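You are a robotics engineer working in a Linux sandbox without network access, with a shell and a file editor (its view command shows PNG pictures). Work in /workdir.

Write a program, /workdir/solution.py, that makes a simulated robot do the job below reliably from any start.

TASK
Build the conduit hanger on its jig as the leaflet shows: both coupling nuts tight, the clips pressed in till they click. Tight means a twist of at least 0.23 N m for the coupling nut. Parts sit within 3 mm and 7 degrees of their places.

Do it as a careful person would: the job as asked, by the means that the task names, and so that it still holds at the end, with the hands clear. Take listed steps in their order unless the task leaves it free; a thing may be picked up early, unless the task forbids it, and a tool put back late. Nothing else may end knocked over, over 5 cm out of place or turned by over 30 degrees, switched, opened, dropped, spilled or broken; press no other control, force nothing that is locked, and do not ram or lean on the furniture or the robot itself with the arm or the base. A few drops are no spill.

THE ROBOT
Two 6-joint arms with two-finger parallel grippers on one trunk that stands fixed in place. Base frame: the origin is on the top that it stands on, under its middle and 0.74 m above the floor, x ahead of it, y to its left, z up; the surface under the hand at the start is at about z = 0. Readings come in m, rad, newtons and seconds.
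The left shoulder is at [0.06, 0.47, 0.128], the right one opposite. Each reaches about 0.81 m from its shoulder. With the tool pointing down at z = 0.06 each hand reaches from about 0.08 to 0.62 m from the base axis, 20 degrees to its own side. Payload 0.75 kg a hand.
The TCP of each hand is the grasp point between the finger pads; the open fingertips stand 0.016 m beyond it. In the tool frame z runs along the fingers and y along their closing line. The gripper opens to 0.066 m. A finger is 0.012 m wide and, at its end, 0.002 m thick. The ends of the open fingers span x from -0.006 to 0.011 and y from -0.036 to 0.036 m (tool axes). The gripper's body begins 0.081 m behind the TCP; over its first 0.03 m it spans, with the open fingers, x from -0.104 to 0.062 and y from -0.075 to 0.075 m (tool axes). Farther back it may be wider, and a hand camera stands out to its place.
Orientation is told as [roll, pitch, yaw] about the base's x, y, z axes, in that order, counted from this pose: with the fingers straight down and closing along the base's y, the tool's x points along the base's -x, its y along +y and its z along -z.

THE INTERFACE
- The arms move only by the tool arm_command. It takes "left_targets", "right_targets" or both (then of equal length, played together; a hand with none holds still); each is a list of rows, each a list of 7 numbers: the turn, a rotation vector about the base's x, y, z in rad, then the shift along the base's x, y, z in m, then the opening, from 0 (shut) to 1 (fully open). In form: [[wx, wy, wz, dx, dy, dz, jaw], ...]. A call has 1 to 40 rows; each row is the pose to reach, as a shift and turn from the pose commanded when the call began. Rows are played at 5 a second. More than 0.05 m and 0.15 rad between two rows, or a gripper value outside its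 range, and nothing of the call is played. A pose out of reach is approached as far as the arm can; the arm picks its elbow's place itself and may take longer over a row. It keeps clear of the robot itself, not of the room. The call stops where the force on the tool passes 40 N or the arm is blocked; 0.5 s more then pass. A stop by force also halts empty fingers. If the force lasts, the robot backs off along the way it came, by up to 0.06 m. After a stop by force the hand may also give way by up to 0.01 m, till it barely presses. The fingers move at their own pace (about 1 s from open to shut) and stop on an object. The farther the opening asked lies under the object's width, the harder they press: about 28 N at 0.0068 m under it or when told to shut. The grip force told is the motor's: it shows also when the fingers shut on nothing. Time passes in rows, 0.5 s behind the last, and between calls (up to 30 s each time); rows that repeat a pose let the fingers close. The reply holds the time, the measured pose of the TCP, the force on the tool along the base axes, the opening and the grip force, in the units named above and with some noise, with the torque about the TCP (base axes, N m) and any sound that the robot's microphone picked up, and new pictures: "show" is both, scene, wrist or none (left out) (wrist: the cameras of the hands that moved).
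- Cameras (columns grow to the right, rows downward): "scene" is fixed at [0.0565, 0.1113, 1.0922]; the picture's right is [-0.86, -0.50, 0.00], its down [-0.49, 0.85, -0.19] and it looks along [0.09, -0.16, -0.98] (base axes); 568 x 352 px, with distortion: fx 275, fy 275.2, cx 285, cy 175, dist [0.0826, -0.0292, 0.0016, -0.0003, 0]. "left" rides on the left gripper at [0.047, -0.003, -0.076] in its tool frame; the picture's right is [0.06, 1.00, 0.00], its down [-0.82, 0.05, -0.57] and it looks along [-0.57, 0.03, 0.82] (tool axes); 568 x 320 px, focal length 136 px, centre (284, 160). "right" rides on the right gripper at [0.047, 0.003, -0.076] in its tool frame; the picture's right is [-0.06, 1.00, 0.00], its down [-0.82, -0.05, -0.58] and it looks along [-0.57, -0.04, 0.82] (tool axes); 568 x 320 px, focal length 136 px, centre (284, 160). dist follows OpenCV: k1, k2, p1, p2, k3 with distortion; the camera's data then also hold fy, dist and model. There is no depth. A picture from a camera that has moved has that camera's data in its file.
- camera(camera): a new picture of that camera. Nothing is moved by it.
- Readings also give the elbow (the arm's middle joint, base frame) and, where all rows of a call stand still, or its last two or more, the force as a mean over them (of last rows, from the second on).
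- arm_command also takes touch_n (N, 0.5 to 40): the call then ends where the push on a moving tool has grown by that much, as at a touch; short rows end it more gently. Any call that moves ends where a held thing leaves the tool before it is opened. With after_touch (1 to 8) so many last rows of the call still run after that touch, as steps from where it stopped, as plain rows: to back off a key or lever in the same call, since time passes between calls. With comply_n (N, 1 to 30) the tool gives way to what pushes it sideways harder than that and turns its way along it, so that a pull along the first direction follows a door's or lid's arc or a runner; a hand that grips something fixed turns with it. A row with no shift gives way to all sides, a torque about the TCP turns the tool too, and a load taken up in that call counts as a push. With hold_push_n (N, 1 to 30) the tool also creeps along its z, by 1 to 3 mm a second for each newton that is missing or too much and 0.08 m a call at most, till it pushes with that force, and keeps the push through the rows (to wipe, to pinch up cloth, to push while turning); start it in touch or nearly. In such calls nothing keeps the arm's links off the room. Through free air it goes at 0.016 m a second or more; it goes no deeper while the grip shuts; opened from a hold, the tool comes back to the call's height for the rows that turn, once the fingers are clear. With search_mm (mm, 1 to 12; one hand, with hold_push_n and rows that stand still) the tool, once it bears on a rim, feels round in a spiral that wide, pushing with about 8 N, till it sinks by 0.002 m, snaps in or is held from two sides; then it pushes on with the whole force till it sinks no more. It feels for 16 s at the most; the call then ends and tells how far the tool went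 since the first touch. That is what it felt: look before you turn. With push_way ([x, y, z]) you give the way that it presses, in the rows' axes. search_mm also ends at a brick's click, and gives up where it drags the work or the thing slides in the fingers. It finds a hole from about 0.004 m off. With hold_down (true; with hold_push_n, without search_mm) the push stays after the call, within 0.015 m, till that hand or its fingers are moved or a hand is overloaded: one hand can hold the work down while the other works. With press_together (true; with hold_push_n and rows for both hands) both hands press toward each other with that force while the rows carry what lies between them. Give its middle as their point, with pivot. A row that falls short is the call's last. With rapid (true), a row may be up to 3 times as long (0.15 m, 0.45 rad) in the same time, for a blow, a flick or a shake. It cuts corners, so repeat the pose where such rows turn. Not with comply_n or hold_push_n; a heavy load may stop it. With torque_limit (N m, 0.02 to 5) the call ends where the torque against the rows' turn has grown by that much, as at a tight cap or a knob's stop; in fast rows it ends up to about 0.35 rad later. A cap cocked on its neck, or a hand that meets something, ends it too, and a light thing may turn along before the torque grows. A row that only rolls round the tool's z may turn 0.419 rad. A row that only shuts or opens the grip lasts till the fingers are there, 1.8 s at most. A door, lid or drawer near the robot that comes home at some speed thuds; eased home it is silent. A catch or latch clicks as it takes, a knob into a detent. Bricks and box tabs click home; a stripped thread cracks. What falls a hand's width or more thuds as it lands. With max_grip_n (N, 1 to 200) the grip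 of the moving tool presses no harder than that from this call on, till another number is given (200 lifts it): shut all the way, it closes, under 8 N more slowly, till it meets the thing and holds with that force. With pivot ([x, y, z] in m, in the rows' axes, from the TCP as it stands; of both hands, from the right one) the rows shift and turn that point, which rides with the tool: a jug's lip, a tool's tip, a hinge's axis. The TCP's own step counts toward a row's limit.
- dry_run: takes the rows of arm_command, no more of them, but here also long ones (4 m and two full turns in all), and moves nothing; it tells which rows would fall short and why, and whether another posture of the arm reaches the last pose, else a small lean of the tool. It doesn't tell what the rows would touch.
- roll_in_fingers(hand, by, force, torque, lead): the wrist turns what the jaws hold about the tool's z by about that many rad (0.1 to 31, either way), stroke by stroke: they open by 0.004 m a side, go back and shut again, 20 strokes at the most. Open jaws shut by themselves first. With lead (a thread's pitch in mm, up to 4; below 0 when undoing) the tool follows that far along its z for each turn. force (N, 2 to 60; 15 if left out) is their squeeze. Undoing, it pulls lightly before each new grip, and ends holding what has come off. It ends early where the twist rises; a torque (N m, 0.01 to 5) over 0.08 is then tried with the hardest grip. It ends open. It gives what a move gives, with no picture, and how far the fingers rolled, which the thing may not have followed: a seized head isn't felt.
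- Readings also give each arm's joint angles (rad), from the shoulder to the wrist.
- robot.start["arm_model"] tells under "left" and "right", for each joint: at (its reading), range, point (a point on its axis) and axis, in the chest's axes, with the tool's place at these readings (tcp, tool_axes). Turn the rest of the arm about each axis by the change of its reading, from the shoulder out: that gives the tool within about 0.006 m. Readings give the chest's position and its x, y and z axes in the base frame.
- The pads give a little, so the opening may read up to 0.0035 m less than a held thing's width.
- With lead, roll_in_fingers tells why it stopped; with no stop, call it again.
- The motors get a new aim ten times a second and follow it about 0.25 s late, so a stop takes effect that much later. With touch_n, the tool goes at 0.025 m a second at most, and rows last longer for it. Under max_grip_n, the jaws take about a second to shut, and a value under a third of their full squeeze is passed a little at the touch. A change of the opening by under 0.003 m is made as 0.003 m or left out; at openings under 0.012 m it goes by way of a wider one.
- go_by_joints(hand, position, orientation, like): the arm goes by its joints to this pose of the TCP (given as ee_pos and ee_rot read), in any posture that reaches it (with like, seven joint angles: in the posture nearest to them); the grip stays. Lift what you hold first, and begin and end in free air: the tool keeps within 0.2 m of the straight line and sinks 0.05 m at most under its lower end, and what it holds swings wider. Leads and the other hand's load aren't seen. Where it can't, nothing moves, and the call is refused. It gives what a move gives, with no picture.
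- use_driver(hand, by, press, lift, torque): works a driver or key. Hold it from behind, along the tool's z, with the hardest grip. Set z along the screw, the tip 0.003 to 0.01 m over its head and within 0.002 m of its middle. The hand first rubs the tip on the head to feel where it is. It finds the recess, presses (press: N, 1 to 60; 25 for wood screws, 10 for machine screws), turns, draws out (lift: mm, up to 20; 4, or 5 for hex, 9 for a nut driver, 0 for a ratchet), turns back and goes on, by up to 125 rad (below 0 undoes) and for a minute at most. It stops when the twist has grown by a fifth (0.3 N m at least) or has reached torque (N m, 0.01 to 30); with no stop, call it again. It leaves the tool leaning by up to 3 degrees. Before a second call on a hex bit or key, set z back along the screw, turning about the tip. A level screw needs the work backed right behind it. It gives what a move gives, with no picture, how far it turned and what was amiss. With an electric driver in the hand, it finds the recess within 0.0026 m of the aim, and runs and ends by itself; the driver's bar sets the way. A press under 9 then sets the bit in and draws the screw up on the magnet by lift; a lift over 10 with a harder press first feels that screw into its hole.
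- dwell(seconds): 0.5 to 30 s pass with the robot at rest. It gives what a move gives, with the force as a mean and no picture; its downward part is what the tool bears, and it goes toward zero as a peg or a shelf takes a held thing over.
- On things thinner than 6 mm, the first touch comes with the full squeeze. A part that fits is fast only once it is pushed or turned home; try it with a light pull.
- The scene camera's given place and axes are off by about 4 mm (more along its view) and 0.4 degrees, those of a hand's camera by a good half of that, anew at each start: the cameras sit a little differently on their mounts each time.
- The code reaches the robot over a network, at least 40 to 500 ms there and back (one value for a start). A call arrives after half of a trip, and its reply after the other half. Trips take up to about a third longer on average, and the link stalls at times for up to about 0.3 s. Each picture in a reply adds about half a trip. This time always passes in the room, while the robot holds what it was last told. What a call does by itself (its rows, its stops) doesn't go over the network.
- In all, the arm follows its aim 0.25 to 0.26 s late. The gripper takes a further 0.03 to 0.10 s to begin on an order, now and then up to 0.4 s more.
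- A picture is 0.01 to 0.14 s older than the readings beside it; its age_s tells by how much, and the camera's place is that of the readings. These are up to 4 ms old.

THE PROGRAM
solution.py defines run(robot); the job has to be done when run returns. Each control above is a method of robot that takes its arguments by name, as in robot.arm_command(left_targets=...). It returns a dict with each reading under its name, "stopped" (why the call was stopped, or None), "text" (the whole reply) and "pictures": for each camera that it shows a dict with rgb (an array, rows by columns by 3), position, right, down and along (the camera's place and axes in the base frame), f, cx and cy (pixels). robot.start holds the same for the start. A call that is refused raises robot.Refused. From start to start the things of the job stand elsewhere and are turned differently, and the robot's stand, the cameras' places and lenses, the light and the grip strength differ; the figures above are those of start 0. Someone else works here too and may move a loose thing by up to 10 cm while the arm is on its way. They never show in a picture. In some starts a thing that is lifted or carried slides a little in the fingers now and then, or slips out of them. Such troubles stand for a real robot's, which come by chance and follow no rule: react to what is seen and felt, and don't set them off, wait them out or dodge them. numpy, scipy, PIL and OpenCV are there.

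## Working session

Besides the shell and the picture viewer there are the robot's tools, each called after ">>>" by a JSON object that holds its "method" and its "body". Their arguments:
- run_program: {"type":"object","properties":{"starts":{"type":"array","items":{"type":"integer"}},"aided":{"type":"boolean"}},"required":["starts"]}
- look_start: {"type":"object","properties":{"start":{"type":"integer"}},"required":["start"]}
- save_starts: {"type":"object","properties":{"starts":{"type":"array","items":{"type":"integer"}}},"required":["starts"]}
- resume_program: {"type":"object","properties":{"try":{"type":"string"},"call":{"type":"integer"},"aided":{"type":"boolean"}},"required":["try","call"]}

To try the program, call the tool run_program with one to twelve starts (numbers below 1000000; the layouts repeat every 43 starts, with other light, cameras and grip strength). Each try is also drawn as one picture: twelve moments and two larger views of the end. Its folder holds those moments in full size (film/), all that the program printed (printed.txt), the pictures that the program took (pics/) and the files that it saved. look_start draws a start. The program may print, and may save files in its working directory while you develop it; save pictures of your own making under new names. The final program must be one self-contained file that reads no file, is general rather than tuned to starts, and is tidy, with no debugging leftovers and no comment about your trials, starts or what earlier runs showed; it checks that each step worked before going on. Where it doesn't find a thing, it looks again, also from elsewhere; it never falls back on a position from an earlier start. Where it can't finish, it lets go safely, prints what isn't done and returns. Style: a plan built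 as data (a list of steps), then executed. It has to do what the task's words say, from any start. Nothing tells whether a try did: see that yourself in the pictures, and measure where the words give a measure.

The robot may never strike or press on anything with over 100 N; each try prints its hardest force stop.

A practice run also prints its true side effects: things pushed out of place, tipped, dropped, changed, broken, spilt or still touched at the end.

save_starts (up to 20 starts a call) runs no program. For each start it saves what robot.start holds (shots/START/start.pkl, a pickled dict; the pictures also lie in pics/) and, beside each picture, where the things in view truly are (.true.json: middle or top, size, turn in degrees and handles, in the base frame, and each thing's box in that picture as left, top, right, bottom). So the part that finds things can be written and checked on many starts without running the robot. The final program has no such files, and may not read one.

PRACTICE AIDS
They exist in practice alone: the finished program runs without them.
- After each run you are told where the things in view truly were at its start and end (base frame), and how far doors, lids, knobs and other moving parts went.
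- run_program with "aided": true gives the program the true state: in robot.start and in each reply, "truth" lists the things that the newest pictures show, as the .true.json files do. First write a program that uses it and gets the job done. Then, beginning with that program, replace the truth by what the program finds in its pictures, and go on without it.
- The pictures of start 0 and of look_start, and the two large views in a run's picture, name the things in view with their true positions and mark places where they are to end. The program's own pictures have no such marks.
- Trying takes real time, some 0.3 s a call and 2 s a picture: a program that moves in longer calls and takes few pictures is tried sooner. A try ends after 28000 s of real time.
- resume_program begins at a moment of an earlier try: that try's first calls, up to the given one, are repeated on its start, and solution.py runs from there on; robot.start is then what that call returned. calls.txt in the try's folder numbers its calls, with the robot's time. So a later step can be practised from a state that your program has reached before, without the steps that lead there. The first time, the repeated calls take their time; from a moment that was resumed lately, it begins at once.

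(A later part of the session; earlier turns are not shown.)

```bash
cd /workdir; cat src/h_survey.py src/i_handling.py
```

```text
# ---------------------------------------------------------------- surveying the table

SURVEY_VIEWS = [(0.22, 0.15, 35), (0.2, 0.15, 12), (0.25, 0.15, 0), (0.33, 0.15, -6), (0.37, 0.15, -22),
                (0.4, 0.42, -22), (0.35, 0.42, -4), (0.25, 0.42, 0), (0.22, 0.38, 18), (0.22, 0.34, 42)]
SURVEY_SHIFTS = [(0, 0, 0.19), (-0.02, -0.09, 0.17), (-0.04, 0.06, 0.22)]
POCKETS = [(POCKET, shift(x)) for x in (-HALF_SPAN, HALF_SPAN)]
SEARCHES = [(['strut'], (300, 41)), (['saddle washer'], (42, 42)), (['square washer'], (38, 38)),
            (['small clip'], (30, 30)), (['large clip'], (36, 36)), (['bolt', 'coupling nut'], (16, 16))]


def mosaic(pictures, paint, height):
    """Blends one image from each picture onto a level plane over the map, trusting near and steep views most."""
    plane = np.array([[0, CELL, MAP_CORNER[0]], [CELL, 0, MAP_CORNER[1]], [0, 0, height], [0, 0, 1]])
    total, weights = 0, 5.0
    for picture in pictures:
        lens = np.array([[picture.focal, 0, picture.middle[0]], [0, picture.focal, picture.middle[1]], [0, 0, 1]])
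        layers = np.dstack([paint(picture) * picture.free, picture.free]).astype(np.float32)
        layers = cv2.warpPerspective(layers, lens @ inverse(picture.pose)[:3] @ plane, MAP_SHAPE[::-1],
                                     flags=cv2.INTER_LINEAR | cv2.WARP_INVERSE_MAP)
        eye, along = picture.pose[:3, 3].astype(np.float32), picture.pose[:3, 2].astype(np.float32)
        x, y, z = PLACES[:, :1, 0] - eye[0], PLACES[:1, :, 1] - eye[1], np.float32(height - eye[2])
        weight = (x * along[0] + y * along[1] + z * along[2] > 0) * z ** 2 / (x ** 2 + y ** 2 + z ** 2) ** 3
        total, weights = total + weight * layers[..., 0], weights + weight * layers[..., 1]
    return total / weights


def stand_out(image, inner, outer, yaws):
    """For each cell, how much more ink lies within an outline than in a rim around it, and the best yaw for that."""
    half = int(np.linalg.norm(outer, axis=1).max() * MM / CELL) + 1
    merit, turn, spectrum = np.full(MAP_SHAPE, -1.0), np.zeros(MAP_SHAPE), fft.rfft2(np.float32(image))
    for yaw in yaws:
        core, whole = (cv2.fillPoly(np.zeros((2 * half + 1,) * 2, np.float32), [np.int32(
            (outline @ rot_z(yaw)[1::-1, :2].T * MM / CELL + half).round())], 1) for outline in (inner, outer))
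        kernel = fft.rfft2(core / core.sum() - (whole - core) / (whole - core).sum(), MAP_SHAPE)
        result = np.roll(fft.irfft2(spectrum * kernel.conj(), MAP_SHAPE), (half, half), (0, 1))
        merit, turn = np.maximum(merit, result), np.where(result > merit, yaw, turn)
    return merit, turn


def best_place(merit, turn, middle, half):
    """The best of stand_out's results within a box: (merit, pose)."""
    best = np.unravel_index(np.where((abs(PLACES - middle) < half).all(2), merit, -1).argmax(), MAP_SHAPE)
    return merit[best], frame(rot_z(turn[best]), [*PLACES[best], 0])


def locate_jig(pictures):
    """The pose where the jig's two dark pockets match best: (merit, pose)."""
    patch = Patch(pictures, 'dark', [0.27, 0, TRAY_FLOOR], 0.44, 4 * MM)
    guesses = [patch.match(POCKETS, frame(rot_z(yaw * DEG), [0.27, 0, 0]), 0.26) for yaw in range(-180, 0, 6)]
    return max(guesses, key=lambda guess: guess[0])


def sight_pocket(picture, pose):
    """A fit of the pocket that a camera, itself some degrees askew, shows near a pose; None if there is none."""
    middle, eye = carry(pose, [0, 0, TRAY_FLOOR]), picture.pose[:3, 3]
    reach = 0.02 + 0.15 * length(middle - eye)
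    patch = Patch([picture], 'dark', middle, reach + 0.06, 2 * MM)
    if reach > 0.075 or not patch.views:
        return None
    merit, guess = max((patch.match([(POCKET, ALONE)], pose @ frame(rot_z(turn * DEG)), reach) for turn in (0, -7, 7)),
                       key=lambda guess: guess[0])
    middle, spread = carry(guess, [0, 0, TRAY_FLOOR]), spread_of(2.5, 3, 1.5, 1.5)
    spread[3:, 3:] += np.outer(middle - eye, middle - eye) * 0.05 ** 2
    fit = Fit([picture], [(POCKET, ALONE)], guess, spread_about(spread, np.eye(3), middle, guess[:3, 3]))
    return fit if merit > 0.35 and fit.support > 0.22 and fit.count > 120 else None


def locate_leaflet(pictures):
    """The leaflet's pose, from the front edge of its white paper."""
    paper, front = mosaic(pictures, lambda picture: picture.ink('metal') / 255, 0), -LEAFLET_DEPTH / 2
    inner, outer = rectangle(100, LEAFLET_WIDTH, front + 50), rectangle(130, LEAFLET_WIDTH + 60, front + 35)
    yaws = np.radians(np.arange(-30, 31, 1.5))
    merit, pose = best_place(*stand_out(paper, inner, outer, yaws), [0.65, 0], [0.2, 0.35])
    note('leaflet %.2f' % merit, pose[:2, 3] * 1e3)
    if merit < 0.15:
        raise Trouble('the leaflet was not found')
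    return pose


def locate_holder(pictures):
    """A map of where the clip holder lies, from its two light rails."""
    light = mosaic(pictures, lambda picture: picture.tints()[2].clip(-0.3, 0.2), CLUTTER_HEIGHT)
    rails = np.vstack([rectangle(200, 13, 0, -14.5)[[3, 0, 1, 2, 3]], rectangle(200, 13, 0, 14.5)[[0, 1, 2, 3, 0]]])
    yaws = np.radians(np.arange(0, 180, 1.5))
    merit, pose = best_place(*stand_out(light, rails, rectangle(212, 56), yaws), [0.32, 0], [0.3, 0.55])
    note('holder %.2f' % merit, pose[:2, 3] * 1e3)
    return footprint(carry(pose, np.c_[rectangle(203, 47) * MM, np.zeros(4)])) & (merit > 0.15)


def locate_clutter(pictures):
    """A map of where outlines show that something lies, such as a holder or a tool."""
    edges = mosaic(pictures, Picture.edges, 10 * MM)
    busy = (edges > 0.02 + 2 * np.median(edges[abs(PLACES - [0.3, 0]).max(2) < 0.3])).astype(np.uint8)
    busy = cv2.morphologyEx(busy, cv2.MORPH_OPEN, np.ones((2, 2), np.uint8))
    return widened(1 - widened(busy, 14 * MM), 16 * MM) == 0


def inked_places(pictures, kind, size, barred, count):
    """The places where a blot of this kind's ink and about this size stands out most, each with a doubt."""
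    height = kind.floor + 10 * MM
    ink = mosaic(pictures, lambda picture: picture.ink(kind.solid.ink) / 255, height)
    merit, _ = stand_out(ink, rectangle(*size), rectangle(size[0] + 30, size[1] + 30),
                         np.radians(np.arange(0, 180, 180 if size[0] == size[1] else 3)))
    merit[barred | (abs(PLACES - [0.32, 0]) > [0.42, 0.66]).any(2)] = 0
    for _ in range(count):
        peak = np.unravel_index(merit.argmax(), MAP_SHAPE)
        if merit[peak] < 0.1:
            return
        blots = ndimage.label(ink > 0.5 * merit[peak])[0]
        blot = (blots == blots[peak]) & (blots > 0)
        overlong = blot.any() and length(np.ptp(PLACES[blot], axis=0)) > (1.4 * size[0] + 60) * MM
        merit[np.linalg.norm(PLACES - PLACES[peak], axis=2) < (12 + 0.7 * size[0]) * MM] = 0
        merit[blot] /= 2
        yield np.r_[PLACES[peak], height], 0.3 * overlong


def corrected(arm, pictures):
    """The pictures, placed by what is known of the arm's errors now."""
    for picture in pictures:
        picture.pose = arm.camera_at(picture.q, arm.errors)
    return pictures


def best_views(pictures, place, count=3):
    """The pictures that show a place largest."""
    def size(picture):
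        around = place + spread_over((-0.015, 0.015, 3), (-0.015, 0.015, 3), (0, 0, 1))
        return picture.shows(picture.project(around)).mean() / length(picture.pose[:3, 3] - place)
    return sorted(pictures, key=size)[-count:]


class Surveyor(Looker):
    """Finds the jig, the arms' reading errors, the leaflet and the parts."""

    def sweep(self, arm, moved):
        """Pictures from high over this arm's half of the table."""
        pictures, arm.opening = [], FULL_GAP
        for x, y, pitch in SURVEY_VIEWS:
            try:
                self.travel(arm, tool_pose([x + moved[0], (y + moved[1]) * SIDE[arm.side], moved[2]], 0, pitch * DEG),
                            rest=2, show='wrist')
                pictures.append(arm.picture())
            except Trouble as trouble:
                print('A survey view was left out: %s.' % trouble)
        return pictures

    def take_in(self, calibration, arm, pictures):
        """Extend the calibration by the pockets that these pictures show."""
        for picture, (_, offset) in itertools.product(pictures, POCKETS):
            fit = sight_pocket(picture, calibration.jig @ offset)
            if fit:
                calibration.add(arm, picture, fit, offset)
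                note('%.2f/%.0f' % (fit.support, 1e3 * length(step_to(fit.pose, calibration.jig @ offset)[3:])), end=' ')
        calibration.solve()
        self.bench.jig = calibration.jig

    def close_views(self, arm, count=8):
        """Yields close pictures of the pockets, taken in postures as unlike as can be."""
        views, relief = [], Relief(self.bench)
        for _, pose in self.bench.pockets():
            tools, eyes = viewpoints(carry(pose, [0, 0, TRAY_FLOOR]))
            cost = posture_cost(arm, tools, FULL_GAP) + relief.cost(shift(z=-70 * MM) @ tools, FULL_GAP)
            views += list(tools[(cost < 1.6) & (np.linalg.norm(eyes, axis=1) < 0.19)])
        q, chosen, apart = arm.joints(np.reshape(views, (-1, 4, 4))), [], np.full(len(views), np.inf)
        for _ in range(min(count, len(views))):
            chosen.append(apart.argmax())
            apart = np.minimum(apart, np.linalg.norm((q - q[chosen[-1]]) * [2, 2, 2, 1, 1.5, 0.6], axis=1))
        for index in sorted(chosen, key=lambda index: q[index, 5]):
            with contextlib.suppress(Trouble):
                self.travel(arm, views[index], rest=2, show='wrist')
                yield arm.picture()

    def polish(self, calibration, views):
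        """Calibrate anew from fits of the whole jig, and check that the result explains enough of them."""
        calibration.sightings = []
        for arm, pictures in views.items():
            for picture in corrected(arm, pictures):
                fit = Fit([picture], POCKETS, calibration.jig, 12 * posture_spread(picture, calibration.jig[:3, 3]))
                if fit.support > 0.2 and fit.count > 120:
                    calibration.add(arm, picture, fit, ALONE)
                    note('%.2f' % fit.support, end=' ')
        calibration.solve()
        self.bench.jig = calibration.jig
        note('\ncalibration', np.linalg.norm(calibration.misses(calibration.values), axis=1), calibration.jig[:2, 3] * 1e3, *[arm.errors[:6] * 1e3 for arm in self.arms])
        if min(map(calibration.agreeing, self.arms)) < 4:
            raise Trouble('an arm saw too little of the jig')

    def get_bearings(self, moved):
        """Calibrate both arms on the jig and place the leaflet; returns the survey's pictures."""
        def place_leaflet():
            pictures = [picture for arm in self.arms for picture in corrected(arm, sweeps[arm])]
            self.bench.stand_leaflet(locate_leaflet(pictures))
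            return pictures
        self.bench = Bench()
        for arm in self.arms:
            arm.errors = np.zeros(len(ERROR_DOUBT))
        sweeps = {arm: self.sweep(arm, moved) for arm in self.arms}
        views = {arm: sweeps[arm][:5] for arm in self.arms}
        merit, rough = max(map(locate_jig, views.values()), key=lambda guess: guess[0])
        if merit < 0.2:
            raise Trouble('the jig was not found')
        calibration = Calibration(self.arms, rough)
        for arm in self.arms:
            self.take_in(calibration, arm, views[arm])
        place_leaflet()
        for arm in self.arms[::-1]:
            for picture in self.close_views(arm):
                views[arm].append(picture)
                self.take_in(calibration, arm, [picture])
        self.polish(calibration, views)
        return place_leaflet()

    def spot_parts(self, pictures):
        """Add to the bench those parts, not yet accounted for, that the pictures show."""
        for names, size in SEARCHES:
            wanted, kinds = sum(map(self.bench.missing, names)), [KINDS[name] for name in names]
            if not wanted:
                continue
            views = [picture.without(self.bench.known_things(kinds[0].solid.ink)) for picture in pictures]
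            finds = []
            for place, doubt in inked_places(views, kinds[0], size, self.bench.misleading, wanted + 3 * len(kinds) - 1):
                floors = self.bench.floors(place, [kinds[0].floor])
                likeness, part = recognise(best_views(views, place), kinds, place, 12 * MM, self.bench, floors)
                finds.append((likeness - doubt, part))
                note(' spot', part.kind.name, '%.2f %.2f' % (likeness, doubt), part.middle * 1e3)
            for likeness, part in sorted(finds, key=lambda find: -find[0]):
                apart = all(length(part.middle - other.middle) > 14 * MM for other in self.bench.parts)
                if likeness > LEAST_LIKENESS and apart and self.bench.missing(part.kind.name):
                    self.bench.parts.append(part)

    def survey(self):
        for arm in self.arms:
            arm.anchor()
        for moved in SURVEY_SHIFTS:
            try:
                pictures = self.get_bearings(moved)
                break
            except Trouble as trouble:
                print('Surveying again: %s.' % trouble)
        else:
            raise Trouble('the work place could not be made out')
        self.spot_parts(pictures)
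        views = [picture.without(self.bench.known_things() + self.bench.board()) for picture in pictures]
        self.bench.holder = locate_holder(views)
        self.bench.clutter = locate_clutter(views) | self.bench.holder
        for part in self.bench.parts:
            if part.bottom > 10 * MM:
                self.bench.mind_ground(part)
        note(pictures=pictures, looker=self)

    def look_around(self, place):
        """Look for missing parts from three sides of a place."""
        arm, pictures = None, []
        for _ in range(3):
            arm, picture = self.look_at(place, pictures, arm, nearest=0.23)
            pictures.append(picture)
        self.spot_parts(pictures)

    def search(self, name):
        """Look for a missing part all over the table; if that fails, look afresh for all loose parts."""
        for attempt, moved in enumerate(SURVEY_SHIFTS[::-1]):
            pictures = [picture for arm in self.arms for picture in self.sweep(arm, moved)]
            if attempt:
                self.bench.parts = [part for part in self.bench.parts if part.fitted]
                self.bench.misleading[:] = False
            self.spot_parts(pictures)
            if any(part.kind.name == name and not part.fitted for part in self.bench.parts):
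                return
        raise Trouble('no %s can be found' % name)


# ---------------------------------------------------------------- picking up and putting down

FIRM_GRASP = np.diag(np.r_[np.array([0.7, 2, 0.7]) * DEG, np.array([1.0, 0.4, 1.8]) * MM] ** 2)
SLIPPED_GRASP = np.diag(np.r_[np.array([2.5, 10, 5]) * DEG, np.array([4, 0.6, 4]) * MM] ** 2)
PADS = np.array([PAD_MIDDLE, 0, TIP - 5 * MM])
FLOORS = [0.0, 8 * MM, 16 * MM]


def soundest(fits):
    """Of fits with ever wider doubts, the first, unless a later one is clearly better."""
    margin = 0.9 / np.sqrt(fits[0].count + 10)
    return fits[np.argmax([fit.support - margin * index ** 0.3 for index, fit in enumerate(fits)])]


def look_alikes(kind):
    names = next(names for names, _ in SEARCHES if kind.name in names)
    return [kind] + [KINDS[name] for name in names if name != kind.name]


def resting_place(arm, bench):
    """A pose on the bare table in which this arm can leave the part as it holds it now; askew only if need be."""
    kind, relief = arm.held.kind, Relief(bench, arm.held)
    turns = [(rest @ twin @ inverse(arm.grasp) @ frame(rot_y(lean)), 15 * abs(lean)) for rest in kind.rests[:2]
             for twin in kind.twins for lean in np.radians([0, 15, -15, 30, -30, 45, -45])] + [(arm.pose, 12.0)]
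    tools, costs = map(np.array, zip(*[(frame(yaw @ turn[:3, :3]), cost) for turn, cost in turns if turn[2, 2] < 0.1
                                       for yaw in turns_about_z(12)]))
    spots = np.repeat(bench.free_spots(relief), len(tools), 0)
    tools, costs = np.resize(tools, (len(spots), 4, 4)), np.resize(costs, len(spots))
    corners = placed(tools @ arm.grasp, kind.solid.corners)
    tools[:, :3, 3] = np.c_[spots - corners[..., :2].mean(1), -corners[..., 2].min(1)]
    covered = relief.doubtful[cells(placed(tools @ arm.grasp, kind.skin))].max(1) > 0
    costs += (posture_cost(arm, tools, arm.gap) + posture_cost(arm, shift(z=0.03) @ tools, arm.gap) + 3 * tools[:, 2, 2]
              + relief.cost(shift(z=4 * MM) @ tools, arm.gap + SPARE_GAP).clip(0, 60) + 20 * covered
              + 3 * np.linalg.norm(tools[:, :3, 3] - arm.pose[:3, 3], axis=1))
    return tools[costs.argmin()] @ arm.grasp


class Handler(Surveyor):
    """Studies loose parts, picks them up and puts them down."""

    def identify(self, pictures, part):
        """What close pictures show at a part's last known place: (likeness, part)."""
        bench, place = self.bench, part.middle
        views = [picture.without(bench.known_things(part.kind.solid.ink)) for picture in pictures]
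        floors = bench.floors(place, [max(0.0, part.bottom), *FLOORS])
        likeness, found = recognise(views, look_alikes(part.kind), place, 14 * MM, bench, floors)
        fits = [refit(pictures, found, (0.3, 3, 1, 1.5), bench)]
        for _ in range(2):
            fits.append(refit(pictures, Part(found.kind, soundest(fits).pose), (9, 5, 1.5, 2.5), bench))
        note(' study', found.kind.name, 'rest', found.kind.tilts(found.pose).argmin(), '%.2f' % likeness, np.array([f.support * 100 for f in fits]), step_to(soundest(fits).pose, found.pose) * 1e3, Part(found.kind, soundest(fits).pose).middle * 1e3, (found.middle - place) * 1e3)
        found.pose, found.support = soundest(fits).pose, soundest(fits).support
        return likeness + found.support - fits[0].support, found

    def study(self, part):
        """Pin a loose part down from two close looks; if it is not there, look for it."""
        bench, name, place = self.bench, part.kind.name, part.middle
        pictures = self.two_looks(place)
        bench.parts.remove(part)
        likeness, found = self.identify(pictures, part)
        if likeness > LEAST_LIKENESS:
            if not bench.missing(found.kind.name):
                bench.parts = [other for other in bench.parts if other.kind is not found.kind or other.fitted]
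            part.kind, part.studied, part.support = found.kind, True, found.support
            part.rest_at(found.pose)
            bench.parts.append(part)
            if part.askew or part.bottom > 3 * MM:
                bench.mind_ground(part)
            note(tell=part)
        else:
            bench.misleading |= np.linalg.norm(PLACES - place[:2], axis=2) < 12 * MM
        if part.kind.name != name or not part.studied:
            self.look_around(place)
            raise Trouble('no %s lies where one was seen' % name)

    def go_straight(self, arm, goal, pace=12 * MM, **options):
        self.move(arm, arm.line(goal, pace=pace), **options)

    def approach(self, arm, goal, away, **options):
        """Draw back a little and come to a pose again, so that the joints' friction always acts the same way."""
        back = shift(*away * 7 * MM) @ goal
        self.move(arm, arm.line(back, pace=8 * MM) + arm.line(goal, back, pace=4 * MM), **options)

    def headroom(self, part, pose):
        """How far above a pose a part clears everything beneath it."""
        skin = carry(pose, part.kind.skin)
        return max(0.0, Relief(self.bench, part).wide[cells(skin)].max() - skin[:, 2].min())

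    def close_at(self, arm, tool):
        """Move the open fingers in to a pose and, if they get there, shut them; returns their miss in tool axes."""
        self.go_straight(arm, tool, touch_n=14)
        for allowed in np.array([1.4, 1.7, 2, 2.5]) * MM:
            if length(step_to(tool, arm.pose)[3:]) > allowed:
                note('a%.1f' % (length(step_to(tool, arm.pose)[3:]) * 1e3), end=' ')
                self.approach(arm, tool, -tool[:3, 2], touch_n=14)
        short = step_to(tool, arm.pose)[3:] @ tool[:3, :3]
        note('short', short * 1e3, 'push %.0f' % arm.push, end=' ')
        if length(short) < 4 * MM:
            arm.set_jaws(0)
        note('gap %.1f' % (arm.gap * 1e3), 'N %.0f' % arm.reply[arm.side + '_gripper_force'])
        return short

    def take(self, part, transfer):
        """Grip a part and lift it."""
        arm, tool = transfer.arm, transfer.tool
        arm.opening, part.pose, part.studied = transfer.opening, tool @ transfer.grasp, False
        self.travel(arm, tool @ shift(z=-BACK_OFF), show='wrist')
        fit = refit([arm.picture()], part, (0.3, 3, 2.5, 0.8), self.bench)
        note(' take', arm.side, 'pitch %.0f w %.0f' % (np.degrees(np.arcsin(-tool[2, 0])), transfer.width * 1e3), 'final' * int(transfer.final), '%.2f %d' % (fit.support, fit.count), step_to(fit.pose, part.pose)[2:] * 1e3, end=' ')
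        if fit.support < min(LEAST_SUPPORT * (2 if part.kind.long else 1), part.support / 2):
            raise Trouble('the %s has moved' % part.kind.name)
        part.rest_at(fit.pose)
        tool = part.pose @ inverse(transfer.grasp)
        with arm.trying(tool):
            short = self.close_at(arm, tool)
            if not (EMPTY_GAP if transfer.skewed else transfer.width - 4.5 * MM) < arm.gap < transfer.width + 2.5 * MM:
                self.back_off(arm, transfer.width)
                raise Trouble('the fingers did not close well on the %s' % part.kind.name)
        arm.held = part
        arm.grasp = arm.first_grasp = shift(*short * [1, 0, 1]) @ transfer.grasp
        self.go_straight(arm, shift(z=max(20 * MM, self.headroom(part, part.pose) + 5 * MM)) @ arm.pose, rest=1)

    def see_held(self, arm, picture, goal):
        """Find how the held part sits between the fingers; it may have slid or turned so that a goal is barred."""
        solid, others, fits = arm.held.kind.solid, self.bench.items(arm.held), []
        view = picture.without([item for item in others if item[0].ink == solid.ink and item[0].radius < 0.1])
        for grasp, doubt in ((arm.first_grasp, FIRM_GRASP), (arm.grasp, FIRM_GRASP), (arm.grasp, SLIPPED_GRASP)):
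            pose = arm.pose @ grasp
            spread = spread_about(doubt, arm.pose[:3, :3], carry(arm.pose, PADS), pose[:3, 3])
            spread[:3, :3] += np.outer(pose[:3, 2], pose[:3, 2]) * (2 * arm.held.kind.yaw_doubt) ** 2
            fits.append(Fit([view], [(solid, ALONE)], pose, spread, others))
        fit = soundest(fits)
        note('  held %.2f %.2f %.2f #%d %d' % (*[f.support for f in fits], fits.index(fit), fit.count), step_to(inverse(arm.pose) @ fit.pose, arm.first_grasp) * 1e3, end=' ')
        if fit.support > LEAST_SUPPORT:
            arm.grasp = inverse(arm.pose) @ fit.pose
        tools = shift(z=4 * MM) @ [goal @ inverse(arm.grasp)]
        if length(step_to(arm.grasp, arm.first_grasp)[:3]) > 6 * DEG and np.isinf(
                posture_cost(arm, tools, arm.gap) + Relief(self.bench, arm.held).cost(tools, arm.gap)).any():
            raise Trouble('the %s has turned in the fingers' % arm.held.kind.name)
        return fit.support > LEAST_SUPPORT

    def hover(self, arm, pose, tolerance=0.6 * MM):
        """Bring the held part to a pose from above, again and again till it comes to rest near enough."""
        for attempt in range(10):
            self.approach(arm, pose @ inverse(arm.grasp), UP)
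            miss = step_to(pose, arm.pose @ arm.grasp)
            aside = length(miss[3:5]) + 0.6 * min(arm.held.kind.reach, HALF_SPAN) * abs(miss[2])
            note('h%.1f' % (1e3 * aside), end=' ')
            if aside < tolerance + 0.1 * MM * attempt and abs(miss[5]) < 2.5 * MM:
                break

    def lower(self, arm, pose, firmness=6.0, deepest=6 * MM):
        """Feel the held part down toward a pose; returns how far above that it came to bear."""
        def height():
            return (arm.pose @ arm.grasp)[2, 3] - pose[2, 3]
        free, first = arm.push, height()
        aimed = first
        while aimed > -deepest and arm.push - free < firmness:
            step = 7 * MM if 10 * MM < aimed < first - 11 * MM else 2.5 * MM
            self.heed(arm, arm.sink(step))
            aimed -= step
        note('lower %.1f aimed %.1f push %.0f>%.0f' % (height() * 1e3, aimed * 1e3, free, arm.push), step_to(arm.pose @ arm.grasp, pose)[2:5] * 1e3)
        return height()

    def back_off(self, arm, width):
        """Open the fingers around something this wide and draw them away."""
        arm.relax()
        arm.set_jaws(width + SPARE_GAP)
        self.go_straight(arm, arm.pose @ shift(z=-BACK_OFF), show='wrist', learn=False)

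    def let_go(self, arm, pose):
        """Release the held part at a pose, and take a picture of it."""
        arm.held.pose, arm.held = pose, None
        self.back_off(arm, arm.gap)
        return arm.picture()

    def put_down(self, arm, pose=None):
        """Leave the held part on the table: at a planned pose, or without one wherever it suits."""
        part, planned = arm.held, pose is not None
        part.pose = pose = pose if planned else resting_place(arm, self.bench)
        self.travel(arm, shift(z=20 * MM) @ pose @ inverse(arm.grasp), show='wrist')
        seen = self.see_held(arm, arm.picture(), pose)
        with arm.trying(pose @ inverse(arm.grasp)):
            self.hover(arm, shift(z=(5 if seen else 20) * MM) @ pose, 3 * MM)
            if self.lower(arm, pose, 5.0, (3 if seen else 15) * MM) > 4 * MM and planned and seen:
                self.bench.mind_ground(part)
                self.go_straight(arm, shift(z=20 * MM) @ arm.pose, learn=False)
                raise Trouble('something lies where the %s was to be put down' % part.kind.name)
        fit = refit([self.let_go(arm, pose)], part, (0.3, 4, 2, 0.5), self.bench)
        note('  left %.2f' % fit.support, step_to(fit.pose, pose)[2:] * 1e3)
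        part.studied, part.support = fit.support > 0.3 and not part.askew, fit.support
        part.rest_at(fit.pose if part.studied else pose)
        note(tell=part)

    def plan_transfer(self, part, goals, aside):
        """The best next pick and place among those whose grip the arm can really get to."""
        for _ in range(12):
            transfer = next_transfer(self.arms, self.bench, part, goals, aside)
            arm, tool = transfer.arm, transfer.tool
            arm.opening = transfer.opening
            if self.can_go(arm, tool @ shift(z=-BACK_OFF), tool, shift(z=20 * MM) @ tool):
                return transfer
            note('(no reach)', end=' ')
            arm.shunned.append(tool)
        raise Trouble('no hand gets to the %s' % part.kind.name)

    def fetch(self, part, goals, aside=False):
        """Regrip a part till a hand holds it as its place needs, or just move it aside; returns the last transfer."""
        for _ in range(5):
            if not part.studied:
                self.study(part)
            transfer = self.plan_transfer(part, goals, aside)
            self.take(part, transfer)
            if not transfer.final:
                self.put_down(transfer.arm, transfer.target)
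            if transfer.final or aside:
                return transfer
        raise Trouble('the %s did not come to lie as planned' % part.kind.name)

    def empty_hands(self):
        """Set down what a hand still holds, and look for what has slipped out of it."""
        for arm in self.arms:
            if arm.held and arm.gap > EMPTY_GAP:
                self.put_down(arm)
            elif arm.held:
                self.bench.parts.remove(arm.held)
                arm.held = None
                self.look_around(arm.pose[:3, 3] * [1, 1, 0])
```

```bash
cd /workdir; cat src/j_fitting.py src/e_grips.py src/b_shapes.py
```

```text
# ---------------------------------------------------------------- fitting the parts

FLAT, NUT_WIDTH, THREAD_PITCH = np.pi / 3, 17 * MM, 1.5 * MM
RUN_DOWN = (20.0, 58.0)
TIGHT, TWIST_AIM = 0.23, 0.36
HARDEST_PRESS = 35.0


def dithered(pose, kind, attempt):
    """Poses that spiral out from this one, and turn a little to and fro."""
    angle, radius = 2.4 * attempt, 0.6 * MM * np.sqrt(attempt)
    turn = (0, 1, -1)[attempt % 3] * kind.yaw_doubt * np.sqrt(attempt)
    return nudged(pose, np.r_[0, 0, turn, radius * np.cos(angle), radius * np.sin(angle), 0])


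def in_place(kind, pose, goal):
    """Whether a part's pose is as good as its goal."""
    misses = np.array([step_to(pose @ twin, goal) for twin in kind.twins])
    return ((np.linalg.norm(misses[:, 3:5], axis=1) < 3.5 * MM) & (abs(misses[:, 5]) < 3 * MM)
            & (np.linalg.norm(misses[:, :3], axis=1) < min(7 * DEG, 3 * MM / kind.reach))).any()


def yaw_of(tool):
    return np.arctan2(-tool[1, 0], -tool[0, 0])


def whole_flats(angle):
    """An angle cut down to whole sixths of a turn."""
    return FLAT * np.trunc(angle / FLAT + 0.1 * np.sign(angle))


class Fitter(Handler):
    """Brings a held part to its seat on the jig and fastens it there."""

    def sight_seat(self, arm, target, doubt):
        """Where a picture shows the held part's seat, going by what is on the jig near it."""
        bench, part, picture = self.bench, arm.held, arm.picture()
        if not self.see_held(arm, picture, target):
            raise Trouble('the %s sits oddly in the fingers' % part.kind.name)
        near, others = [], [(part.kind.solid, arm.pose @ arm.grasp)]
        for solid, pose in bench.pockets() + bench.fitted():
            if length((pose - target)[:2, 3]) < max(solid.radius, part.kind.reach):
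                near.append((solid, inverse(target) @ pose))
            else:
                others.append((solid, pose))
        spread = posture_spread(picture, target[:3, 3]) * doubt * (3 if part.kind.long else 1)
        fit = Fit([picture], near, target, spread, others)
        note('seat %.2f %d' % (fit.support, fit.count), step_to(fit.pose, target)[2:] * 1e3)
        return fit.pose if fit.support > LEAST_SUPPORT else target

    def seat(self, arm, target, entry):
        """Lower the held part to a pose, trying round about where it catches; returns that pose as seen."""
        part = arm.held
        above = shift(z=max(self.headroom(part, target), entry) + 12 * MM) @ target
        self.travel(arm, above @ inverse(arm.grasp), show='wrist')
        seen = self.sight_seat(arm, target, 3)
        for attempt in range(10):
            self.go_straight(arm, shift(z=entry + 6 * MM) @ seen @ inverse(arm.grasp), 6 * MM, show='wrist')
            seen = self.sight_seat(arm, target, 3 + attempt)
            if part.kind.threaded and not self.in_line(arm):
                raise Trouble('the nut is not in line with the wrist')
            aimed = dithered(seen, part.kind, 0 if part.kind.threaded else attempt)
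            self.hover(arm, shift(z=entry + 3 * MM) @ aimed)
            height = self.lower(arm, aimed, 6 + 0.5 * attempt)
            if height < -4.5 * MM:
                raise Trouble('the %s met nothing at its seat' % part.kind.name)
            aside = length(step_to(arm.pose @ arm.grasp, seen)[3:5])
            if height < 3.5 * MM and not (part.kind.threaded and aside > (1.3 + 0.1 * attempt) * MM):
                return seen
        raise Trouble('the %s would not go in' % part.kind.name)

    def sits(self, part, pictures):
        """Whether pictures show a part at the pose that it is meant to have."""
        fits = [refit(pictures, part, doubts, self.bench) for doubts in ((0.5, 2, 1, 0.7), (4, 5, 2.5, 3))]
        fit = soundest(fits)
        note('  sits %.2f %.2f %d' % (fits[0].support, fits[1].support, fit.count), step_to(fit.pose, part.pose) * 1e3)
        return fit.support > 1.5 * LEAST_SUPPORT and in_place(part.kind, fit.pose, part.pose)

    def press_home(self, arm):
        """Push the held clip down ever harder till it clicks; returns whether it did."""
        for _ in range(16):
            if arm.clicked or length(arm.reply[arm.side + '_wrist_force']) > HARDEST_PRESS:
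                break
            moved = arm.sink(2 * MM)
            note('%.0f' % arm.push, end=' ')
            self.heed(arm, moved or arm.clicked)
        note('click' * arm.clicked)
        return arm.clicked

    def roll_range(self, arm, place):
        """The widest span of the wrist's roll that is free with the fingers down over a place."""
        tool, rolls = tool_pose(place), np.linspace(-2.65, 2.65, 54)
        tools = np.array([tool @ frame(rot_z(roll - arm.joints(tool)[5])) for roll in rolls])
        free = np.isfinite(posture_cost(arm, tools, 30 * MM) + Relief(self.bench, arm.held).cost(tools, 30 * MM))
        runs = ndimage.label(free)[0]
        span = rolls[runs == np.bincount(runs, free).argmax()]
        if not free.any() or np.ptp(span) < 2 * FLAT:
            raise Trouble('the wrist has no room to turn the nut')
        return span[0], span[-1]

    @staticmethod
    def in_line(arm):
        middle = carry(arm.grasp, arm.held.kind.solid.centre)
        return length(middle[:2]) < 2.8 * MM and length(arm.grasp[:2, 2]) < 5 * DEG

    def regrip_nut(self, arm, seat, roll, flats=None, offset=0.0):
        """Let go of the nut and grip it anew on its flats, with the wrist's roll near a reading.

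        The flats are given as a yaw of the tool that suits them. With an offset the nut lies deeper in the pads.
        """
        flats = yaw_of(arm.pose) if flats is None else flats
        flats -= whole_flats(roll - arm.q[5])
        tool = tool_pose(seat[:3, 3] + UP * NUT_GRIP, flats) @ shift(-offset)
        nut = frame(rot_z(flats - np.pi / 2), seat[:3, 3])
        arm.grasp = inverse(tool) @ nut
        arm.relax()
        arm.set_jaws(30 * MM)
        for _ in range(3):
            try:
                if not arm.anchored:
                    self.go_straight(arm, shift(z=30 * MM) @ arm.pose, learn=False)
                    arm.anchor()
                self.heed(arm, arm.roll(arm.joints(tool)[5] - arm.q[5], 0.39))
                self.hover(arm, nut, (0.7 if offset else 1.2) * MM)
                break
            except Trouble as trouble:
                print('Taking hold of the nut again: %s.' % trouble)
        arm.set_jaws(0)
        note('g%.1f' % (arm.gap * 1e3), end=' ')
        if abs(arm.gap - NUT_WIDTH) > 3.5 * MM:
            raise Trouble('the nut came off the bolt')

    def start_nut(self, arm, span):
        """Give the held nut its first stroke; unless the thread draws it down, turn it back and lift it off."""
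        roll, height = arm.q[5], arm.pose[2, 3]
        free = arm.roll(whole_flats(span[1] - roll), 0.3, torque_limit=0.15)
        turned, drawn = arm.q[5] - roll, height - arm.pose[2, 3]
        note('[%.1f %.2f %.0f] drawn %.1f' % (turned, arm.twist, arm.push, drawn * 1e3), end=' ')
        if not free or drawn < 0.7 * THREAD_PITCH * turned / (2 * np.pi):
            arm.roll(-turned - 0.15, 0.3)
            self.go_straight(arm, shift(z=20 * MM) @ arm.pose, learn=False)
            raise Trouble('the nut did not take the thread')

    def turn_nut(self, arm, seat, span, angle):
        """Turn the nut stroke by stroke by an angle, or till it resists: (how far it went, its running twist)."""
        first, last = span if angle > 0 else span[::-1]
        turned, twists = 0.0, []
        while abs(angle - turned) > 0.1:
            self.regrip_nut(arm, seat, first)
            self.heed(arm, arm.sink(1.5 * MM))
            before = arm.q[5]
            stroke = min(angle - turned, whole_flats(last - before), key=abs)
            free = arm.roll(stroke, 0.3, torque_limit=0.15 if angle > 0 else 0.5)
            turned += arm.q[5] - before
            note('[%.1f %.2f %.0f]' % (turned, arm.twist, arm.push), end=' ')
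            if not free:
                break
            twists.append(arm.twist)
        return turned, np.median(twists or [0.05])

    def twist_nut(self, arm, aim):
        """Twist the held nut in small steps up to a torque or till the fingers give: (torque borne, its flats)."""
        twists, narrowest, flats = [0.0], arm.gap, yaw_of(arm.pose)
        while len(twists) < 40 and min(twists[-2:]) < aim and arm.gap < narrowest + 0.9 * MM and arm.roll(0.035, 0.1):
            twists.append(arm.twist)
            if arm.gap < narrowest + 0.2 * MM:
                narrowest, flats = min(narrowest, arm.gap), yaw_of(arm.pose) + 0.06
            note('%.2f/%.1f' % (arm.twist, arm.gap * 1e3), end=' ')
        note()
        return np.convolve(twists, [0.5, 0.5]).max(), flats

    def screw_tight(self, arm, seat, span):
        """Run the held nut down the bolt and tighten it; returns the twist that it bore."""
        self.start_nut(arm, span)
        turned, friction = self.turn_nut(arm, seat, span, RUN_DOWN[1])
        note()
        if not RUN_DOWN[0] < turned < RUN_DOWN[1] - 0.2:
            self.turn_nut(arm, seat, span, -turned - 4 * np.pi)
            self.go_straight(arm, shift(z=25 * MM) @ arm.pose)
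            raise Trouble('the nut did not run down its thread')
        twists, flats = [], None
        for offset in np.array([2.5, 3.2, 1.8, 2.5, 3.2, 1.2]) * MM:
            self.regrip_nut(arm, seat, span[0] + 0.4 * np.ptp(span), flats, offset)
            twist, flats = self.twist_nut(arm, friction + TWIST_AIM)
            twists.append(twist - friction)
            if max(twists) > TIGHT + 0.11 - 0.02 * len(twists):
                break
        return max(twists)


# ---------------------------------------------------------------- the hand and its grips

TIP, PAD_MIDDLE, PAD_HALF = 17.7 * MM, 3.4 * MM, 5.9 * MM
SPARE_GAP, BACK_OFF, NUT_GRIP = 14 * MM, 45 * MM, 16 * MM + TIP
PITCHES = np.radians([0, 15, -15, 30, -30, 37, -37, 45, -45, 53, -53, -60])


def spread_over(*ranges):
    """A grid of points from (first, last, count) ranges."""
    return np.array(list(itertools.product(*(np.linspace(*r) for r in ranges))))


def finger_points():
    """Points on both shut fingers, which taper toward their tips."""
    points = np.vstack([spread_over((-2.5 - 16 * t, 9.2 + 13 * t, 3), (6 * t, 2 + 22 * t, 2), (17.7 - 63 * t, 0, 1))
                        for t in (0, 0.1, 0.2, 0.35, 0.5, 0.7, 1)]) * MM + [0, 1e-6, 0]
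    return np.vstack([points, points * [1, -1, 1]])


FINGERS = finger_points()
PALM = np.vstack([spread_over((-24, 30, 4), (-66, 66, 8), (-50, 0, 1)),
                  spread_over((-45, 64, 6), (-75, 75, 8), (-81, 0, 1)),
                  spread_over((-109, -65, 3), (-45, 45, 6), (-98, 0, 1)),
                  spread_over((-109, 64, 2), (-45, 45, 5), (-120, -150, 2)),
                  spread_over((-45, 45, 2), (-75, 75, 2), (-110, -140, 2)),
                  spread_over((-50, 50, 2), (-45, 45, 3), (-175, -245, 3))]) * MM
FINGER_BALLS = np.array([[1, 4, -24, 15], [1, -4, -24, 15], [2, 20, -90, 17], [2, -20, -90, 17]]) * MM
PALM_BALLS = np.array([[35, 0, -90, 14], [-76, 0, -122, 22], [3, 70, -83, 1], [3, -70, -83, 1], [-4, 0, -161, 37],
                       [-16, 0, -108, 36]]) * MM


def placed(tools, points):
    """Tool-frame points for a stack of tool poses."""
    return points @ tools[:, :3, :3].transpose(0, 2, 1) + tools[:, None, :3, 3]


def opened(points, gaps):
    """Points on the shut fingers, moved apart for each gap."""
    return points + np.sign(points) * [0, 0.5, 0] * np.reshape(gaps, (-1, 1, 1))


def turns_about_z(count):
    return [rot_z(2 * np.pi * k / count) for k in range(count)]


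class Kind:
    """A sort of part: how it can rest on a level top, which turns leave it the same, and how it can be gripped.

    A pinch is (index of the rest, turn of the closing line in degrees, then in mm: width, height of the fingertips,
    offset from the part's middle, and last a cost). Each gives a grip at every pitch of the hand. Skewed pinches
    hold the part less surely; they only serve to fetch it out of a tight corner.
    """

    def __init__(self, name, rests, turns, pinches, fetching=(), either_way_up=False, threaded=False, floor=0.0,
                 yaw_doubt=0.2 * DEG):
        self.name, self.solid = name, SOLIDS[name]
        self.threaded, self.floor, self.yaw_doubt = threaded, floor, yaw_doubt
        self.rests = [self.resting(turn) for turn in rests]
        flips = [np.eye(3), rot_x(np.pi)] if either_way_up else [np.eye(3)]
        middle = shift(*self.solid.centre)
        self.twins = np.array([middle @ frame(turn @ flip) @ inverse(middle)
                               for turn in turns_about_z(turns) for flip in flips])
        skewed = [(rest, turn, self.extent(rest, turn), low, offset, 3.0 + 0.6 * abs(offset))
                  for rest, low in fetching for turn in range(15, 180, 15) for offset in (0, -5, 5)]
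        grips = [(inverse(self.rests[rest]) @ frame(rot_z(turn * DEG)) @ self.grip(low * MM, offset * MM, pitch, yaw),
                  width * MM, cost, rest if index >= len(pinches) else -1)
                 for index, (rest, turn, width, low, offset, cost) in enumerate(pinches + skewed) if width < 59
                 for pitch in PITCHES for yaw in (0, np.pi)]
        if threaded:
            grips.append((tool_pose(UP * NUT_GRIP, np.pi / 2), 17 * MM, 0.0, -1))
        self.grips, self.widths, self.costs, self.only_rest = (np.array(column) for column in zip(*grips))
        self.finishing = (-self.grips[:, 2, 2] > np.cos(46 * DEG)) & (self.only_rest < 0)
        if threaded:
            self.finishing[:-1] = False
        self.reach = np.linalg.norm(self.solid.corners[:, :2], axis=1).max()
        self.long = self.reach > 0.1
        self.skin = self.solid.points[self.solid.rank < 150 / len(self.solid.points)]

    def resting(self, turn):
        place = -turn @ self.solid.centre
        return frame(turn, [place[0], place[1], -(self.solid.corners @ turn.T)[:, 2].min()])

    def tilts(self, pose):
        """By how much a pose is tilted from each of the rests."""
        return np.arccos([((pose @ self.twins)[:, 2, :3] @ rest[2, :3]).max().clip(-1, 1) for rest in self.rests])

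    def extent(self, rest, turn):
        return 2 * abs(carry(frame(rot_z(-turn * DEG)) @ self.rests[rest], self.solid.corners)[:, 1]).max() / MM

    @staticmethod
    def grip(low, offset, pitch, yaw):
        """The tool's pose with the lower corner of its fingertips at this height, closing along y."""
        turn = tool_pose([0, 0, 0], yaw, pitch)
        corner = PAD_MIDDLE - PAD_HALF * np.clip(pitch / (30 * DEG), -1, 1)
        lowest = carry(turn, [[PAD_MIDDLE + way * PAD_HALF, 0, TIP] for way in (1, -1)])[:, 2].min()
        return shift(offset - carry(turn, [corner, 0, TIP])[0], 0, low - lowest) @ turn


def clip_kind(name, radius):
    middle = radius + 10.7
    offset = middle - SOLIDS[name].centre[2] / MM
    rests = [np.eye(3), rot_y(np.pi / 2) @ rot_z(np.pi / 2), rot_y(np.pi / 2), rot_x(np.pi), rot_x(55 * DEG)]
    return Kind(name, rests, 2,
                [(0, 0, 22, 9.7, 0, 0.0), (0, 90, 2 * radius, middle - 7, 0, 0.3), (1, 0, 2 * radius, 4, offset, 0.0),
                 (1, 0, 2 * radius, 11, offset, 0.5), (2, 0, 22, 8, -6, 0.3), (3, 90, 2 * radius, 3, 0, 0.3)],
                [(1, 6)])


KINDS = {kind.name: kind for kind in (
    Kind('bolt', [np.eye(3), rot_y(94.8 * DEG)], 6,
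         [(0, 0, 10, 15, 0, 0.0), (0, 30, 10, 15, 0, 0.0), (0, 0, 10, 30, 0, 1.0), (1, 0, 10, 1.5, 6, 0.3)], [(1, 1.5)],
         yaw_doubt=4.5 * DEG),
    Kind('square washer', [np.eye(3)], 4, [(0, 0, 41, 1.5, 0, 0.0)], either_way_up=True, floor=14 * MM),
    Kind('strut', [np.eye(3)], 2, [(0, 0, 41, 7, 0, 0.0), (0, 0, 41, 7, 18, 2.0)]),
    Kind('saddle washer', [np.eye(3), rot_y(np.pi / 2), rot_x(np.pi), rot_x(np.pi / 2)], 2,
         [(0, 0, 52, 5, 0, 0.0), (0, 90, 40, 11.8, 0, 0.3), (1, 0, 52, 18, 0, 0.3), (2, 0, 52, 2, 0, 0.3),
          (3, 90, 40, 36, 0, 0.5)], [(0, 5)]),
    Kind('coupling nut', [np.eye(3), rot_y(np.pi / 2)], 6, [(0, 90, 17, 14, 0, 0.0), (1, 0, 19.6, 2, 0, 0.0)], [(1, 2)],
         either_way_up=True, threaded=True),
    clip_kind('small clip', 15.5), clip_kind('large clip', 19))}
STOCK = {name: 1 if name == 'strut' else 2 for name in KINDS}


# ---------------------------------------------------------------- shapes (outlines in mm)

def rectangle(width, depth, x=0.0, y=0.0):
    return np.array([[-width, -depth], [width, -depth], [width, depth], [-width, depth]]) / 2 + [x, y]


def arc(radius, angles, x=0.0, y=0.0):
    return np.c_[radius * np.cos(angles) + x, radius * np.sin(angles) + y]


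def circle(diameter, x=0.0):
    return arc(diameter / 2, np.arange(16) * np.pi / 8, x)


def hexagon(across_flats):
    return arc(across_flats / np.sqrt(3), (np.arange(6) + 0.5) * np.pi / 3)


def outward(side):
    return np.r_[side[1], -side[0], 0] / length(side)


SIDEWAYS = frame(rot_x(np.pi / 2))


class Prism:
    """An outline with holes, drawn out along the z of its own axes."""

    def __init__(self, outline, low, high, holes=(), axes=np.eye(4), shiny=False):
        loops = [np.asarray(outline) * MM] + [np.asarray(hole)[::-1] * MM for hole in holes]
        self.corners = np.vstack(loops)
        self.sides = np.vstack([np.roll(loop, -1, 0) - loop for loop in loops])
        self.sides_before = np.vstack([loop - np.roll(loop, 1, 0) for loop in loops])
        self.low, self.high, self.axes, self.back = low * MM, high * MM, axes, inverse(axes)
        self.rings = [carry(axes, np.c_[loops[0], np.full(len(loops[0]), z)]) for z in (self.low, self.high)]
        self.normals = np.array([-UP, UP, *map(outward, self.sides_before[:len(outline)])]) @ axes[:3, :3].T
        self.shiny = shiny

    def edges(self):
        """Each edge as its start, its run and the normals of the faces on its left and on its right."""
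        for corner, side, before in zip(self.corners, self.sides, self.sides_before):
            foot, head, run = np.r_[corner, self.low], np.r_[corner, self.high], np.r_[side, 0]
            for start, *ways in ((head, run, UP, outward(side)), (foot, run, outward(side), -UP),
                                 (foot, head - foot, outward(before), outward(side))):
                yield carry(self.axes, start), *(self.axes[:3, :3] @ way for way in ways)

    def contains(self, points):
        p = carry(self.back, points)
        with np.errstate(all='ignore'):
            share = (p[:, 1:2] - self.corners[:, 1]) / self.sides[:, 1]
            crossed = (share >= 0) & (share < 1) & (self.corners[:, 0] + share * self.sides[:, 0] > p[:, :1])
        return (crossed.sum(1) % 2 == 1) & (p[:, 2] > self.low) & (p[:, 2] < self.high)

    def hit(self, origin, rays):
        """How many ray lengths lie between the origin and the prism; infinite for a miss."""
        o, d = carry(self.back, origin), rays @ self.back[:3, :3].T
        e, w = self.sides, self.corners - o[:2]
        with np.errstate(all='ignore'):
            det = d[:, :1] * e[:, 1] - d[:, 1:2] * e[:, 0]
            t = (w[:, 0] * e[:, 1] - w[:, 1] * e[:, 0]) / det
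            share = (w[:, 0] * d[:, 1:2] - w[:, 1] * d[:, :1]) / det
            crossed, z = (share >= 0) & (share < 1), o[2] + t * d[:, 2:]
            first = np.where(crossed & (t > 0) & (z >= self.low) & (z <= self.high), t, np.inf).min(1)
            for level in (self.low, self.high):
                cap = (level - o[2]) / d[:, 2]
                inside = (crossed & (t > cap[:, None])).sum(1) % 2 == 1
                first = np.where(inside & (cap > 0) & (cap < first), cap, first)
        return first


class Solid:
    """A union of prisms in one colour class, with points about 1 mm apart along its true edges."""

    def __init__(self, ink, *prisms):
        self.ink, self.prisms = ink, prisms
        rows, shiny = [], []
        for prism in prisms:
            for start, run, n1, n2 in prism.edges():
                count = max(1, round(length(run) / MM))
                rows += [(start + run * (k + 0.5) / count, run / count, n1, n2) for k in range(count)]
                shiny += [prism.shiny] * count
        points, runs, n1, n2 = np.array(rows).transpose(1, 0, 2)
        across = np.cross(runs, n1) / np.linalg.norm(runs, axis=1, keepdims=True)
        filled = sum(self.contains(points + 0.1 * MM * (np.cos(a) * n1 + np.sin(a) * across)) * 1
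                     for a in (np.arange(8) + 0.5) * np.pi / 4)
        blunt = (n1 * n2).sum(1) > 0.8
        real = np.where(blunt, filled < 6, (filled != 4) & (filled != 8))
        self.points, self.runs, self.n1, self.n2 = points[real], runs[real], n1[real], n2[real]
        self.sharp, self.shiny, self.rank = ~blunt[real], np.array(shiny)[real], np.arange(real.sum()) * 0.6180340 % 1
        self.corners = np.vstack([ring for prism in prisms for ring in prism.rings])
        self.centre = (self.corners.min(0) + self.corners.max(0)) / 2
        self.radius = np.linalg.norm(self.corners - self.centre, axis=1).max()

    def contains(self, points):
        return np.any([prism.contains(points) for prism in self.prisms], 0)

    def hit(self, origin, rays):
        to_centre = self.centre - origin
        along = rays @ to_centre / np.linalg.norm(rays, axis=1)
        near = np.nonzero(to_centre @ to_centre - along ** 2 < self.radius ** 2)[0]
        first = np.full(len(rays), np.inf)
        if len(near):
            first[near] = np.min([prism.hit(origin, rays[near]) for prism in self.prisms], 0)
        return first


def clip_solid(ink, radius):
    angles, middle = np.radians(np.linspace(-214.2, 34.2, 11)), radius + 10.7
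    ring = np.vstack([arc(radius + 0.1, angles, 0, middle), arc(radius - 3.9, angles[::-1], 0, middle)])
    return Solid(ink, Prism(ring, -11, 11, axes=SIDEWAYS), Prism(rectangle(2 * radius - 0.5, 22), 8, 13.4),
                 Prism(rectangle(25.8, 11.5), 0, 8))


BOARD_TOP, TRAY_FLOOR, HALF_SPAN = 18 * MM, 24.4 * MM, 125 * MM
POCKET = Solid('dark', Prism(rectangle(51, 51), 18, 27.9, [rectangle(45, 45)]),
               Prism(rectangle(45, 45), 18, 24.4, [hexagon(18)]))
BOARD = Solid(None, Prism(rectangle(340, 83), 0, 18))
TAB, LABEL = Solid(None, Prism(rectangle(26, 26), 0, 6)), Solid(None, Prism(rectangle(136, 17), 17, 18))
LEAFLET_WIDTH, LEAFLET_DEPTH, LEAFLET_HEIGHT = 420, 193, 265
LEAFLET = Solid(None, Prism([[-LEAFLET_DEPTH / 2, 0], [LEAFLET_DEPTH / 2, 0], [0, LEAFLET_HEIGHT]],
                            -LEAFLET_WIDTH / 2, LEAFLET_WIDTH / 2, axes=SIDEWAYS))
OWN_BODY = [(Solid(None, Prism(circle(96), 0, 60)), np.eye(4)),
            *[(Solid(None, Prism(circle(206), 0, 20)), shift(*shoulder(side)[:2])) for side in SIDE]]
SOLIDS = {
    'bolt': Solid('metal', Prism(hexagon(17), 0, 6.4, shiny=True), Prism(circle(10), 6.4, 48)),
    'square washer': Solid('yellow', Prism(rectangle(41, 41), 0, 6, [circle(11.4)])),
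    'strut': Solid('metal', Prism(rectangle(300, 41), 19, 21, [circle(11.5, x) for x in (-125, 125)]
                                  + [rectangle(26.9, 13.7, x) for x in (-75, -25, 25, 75)]),
                   *[Prism(rectangle(300, 2, 0, y), 0, 19) for y in (-19.5, 19.5)]),
    'saddle washer': Solid('green', Prism(rectangle(40, 52), 10.6, 16, [circle(11.4)]),
                           *[Prism(rectangle(40, 4.5, 0, y), 0, 10.6) for y in (-23.75, 23.75)]),
    'coupling nut': Solid('metal', Prism(hexagon(17), 0, 30, [circle(10)], shiny=True)),
    'small clip': clip_solid('blue', 15.5),
    'large clip': clip_solid('orange', 19),
}
```

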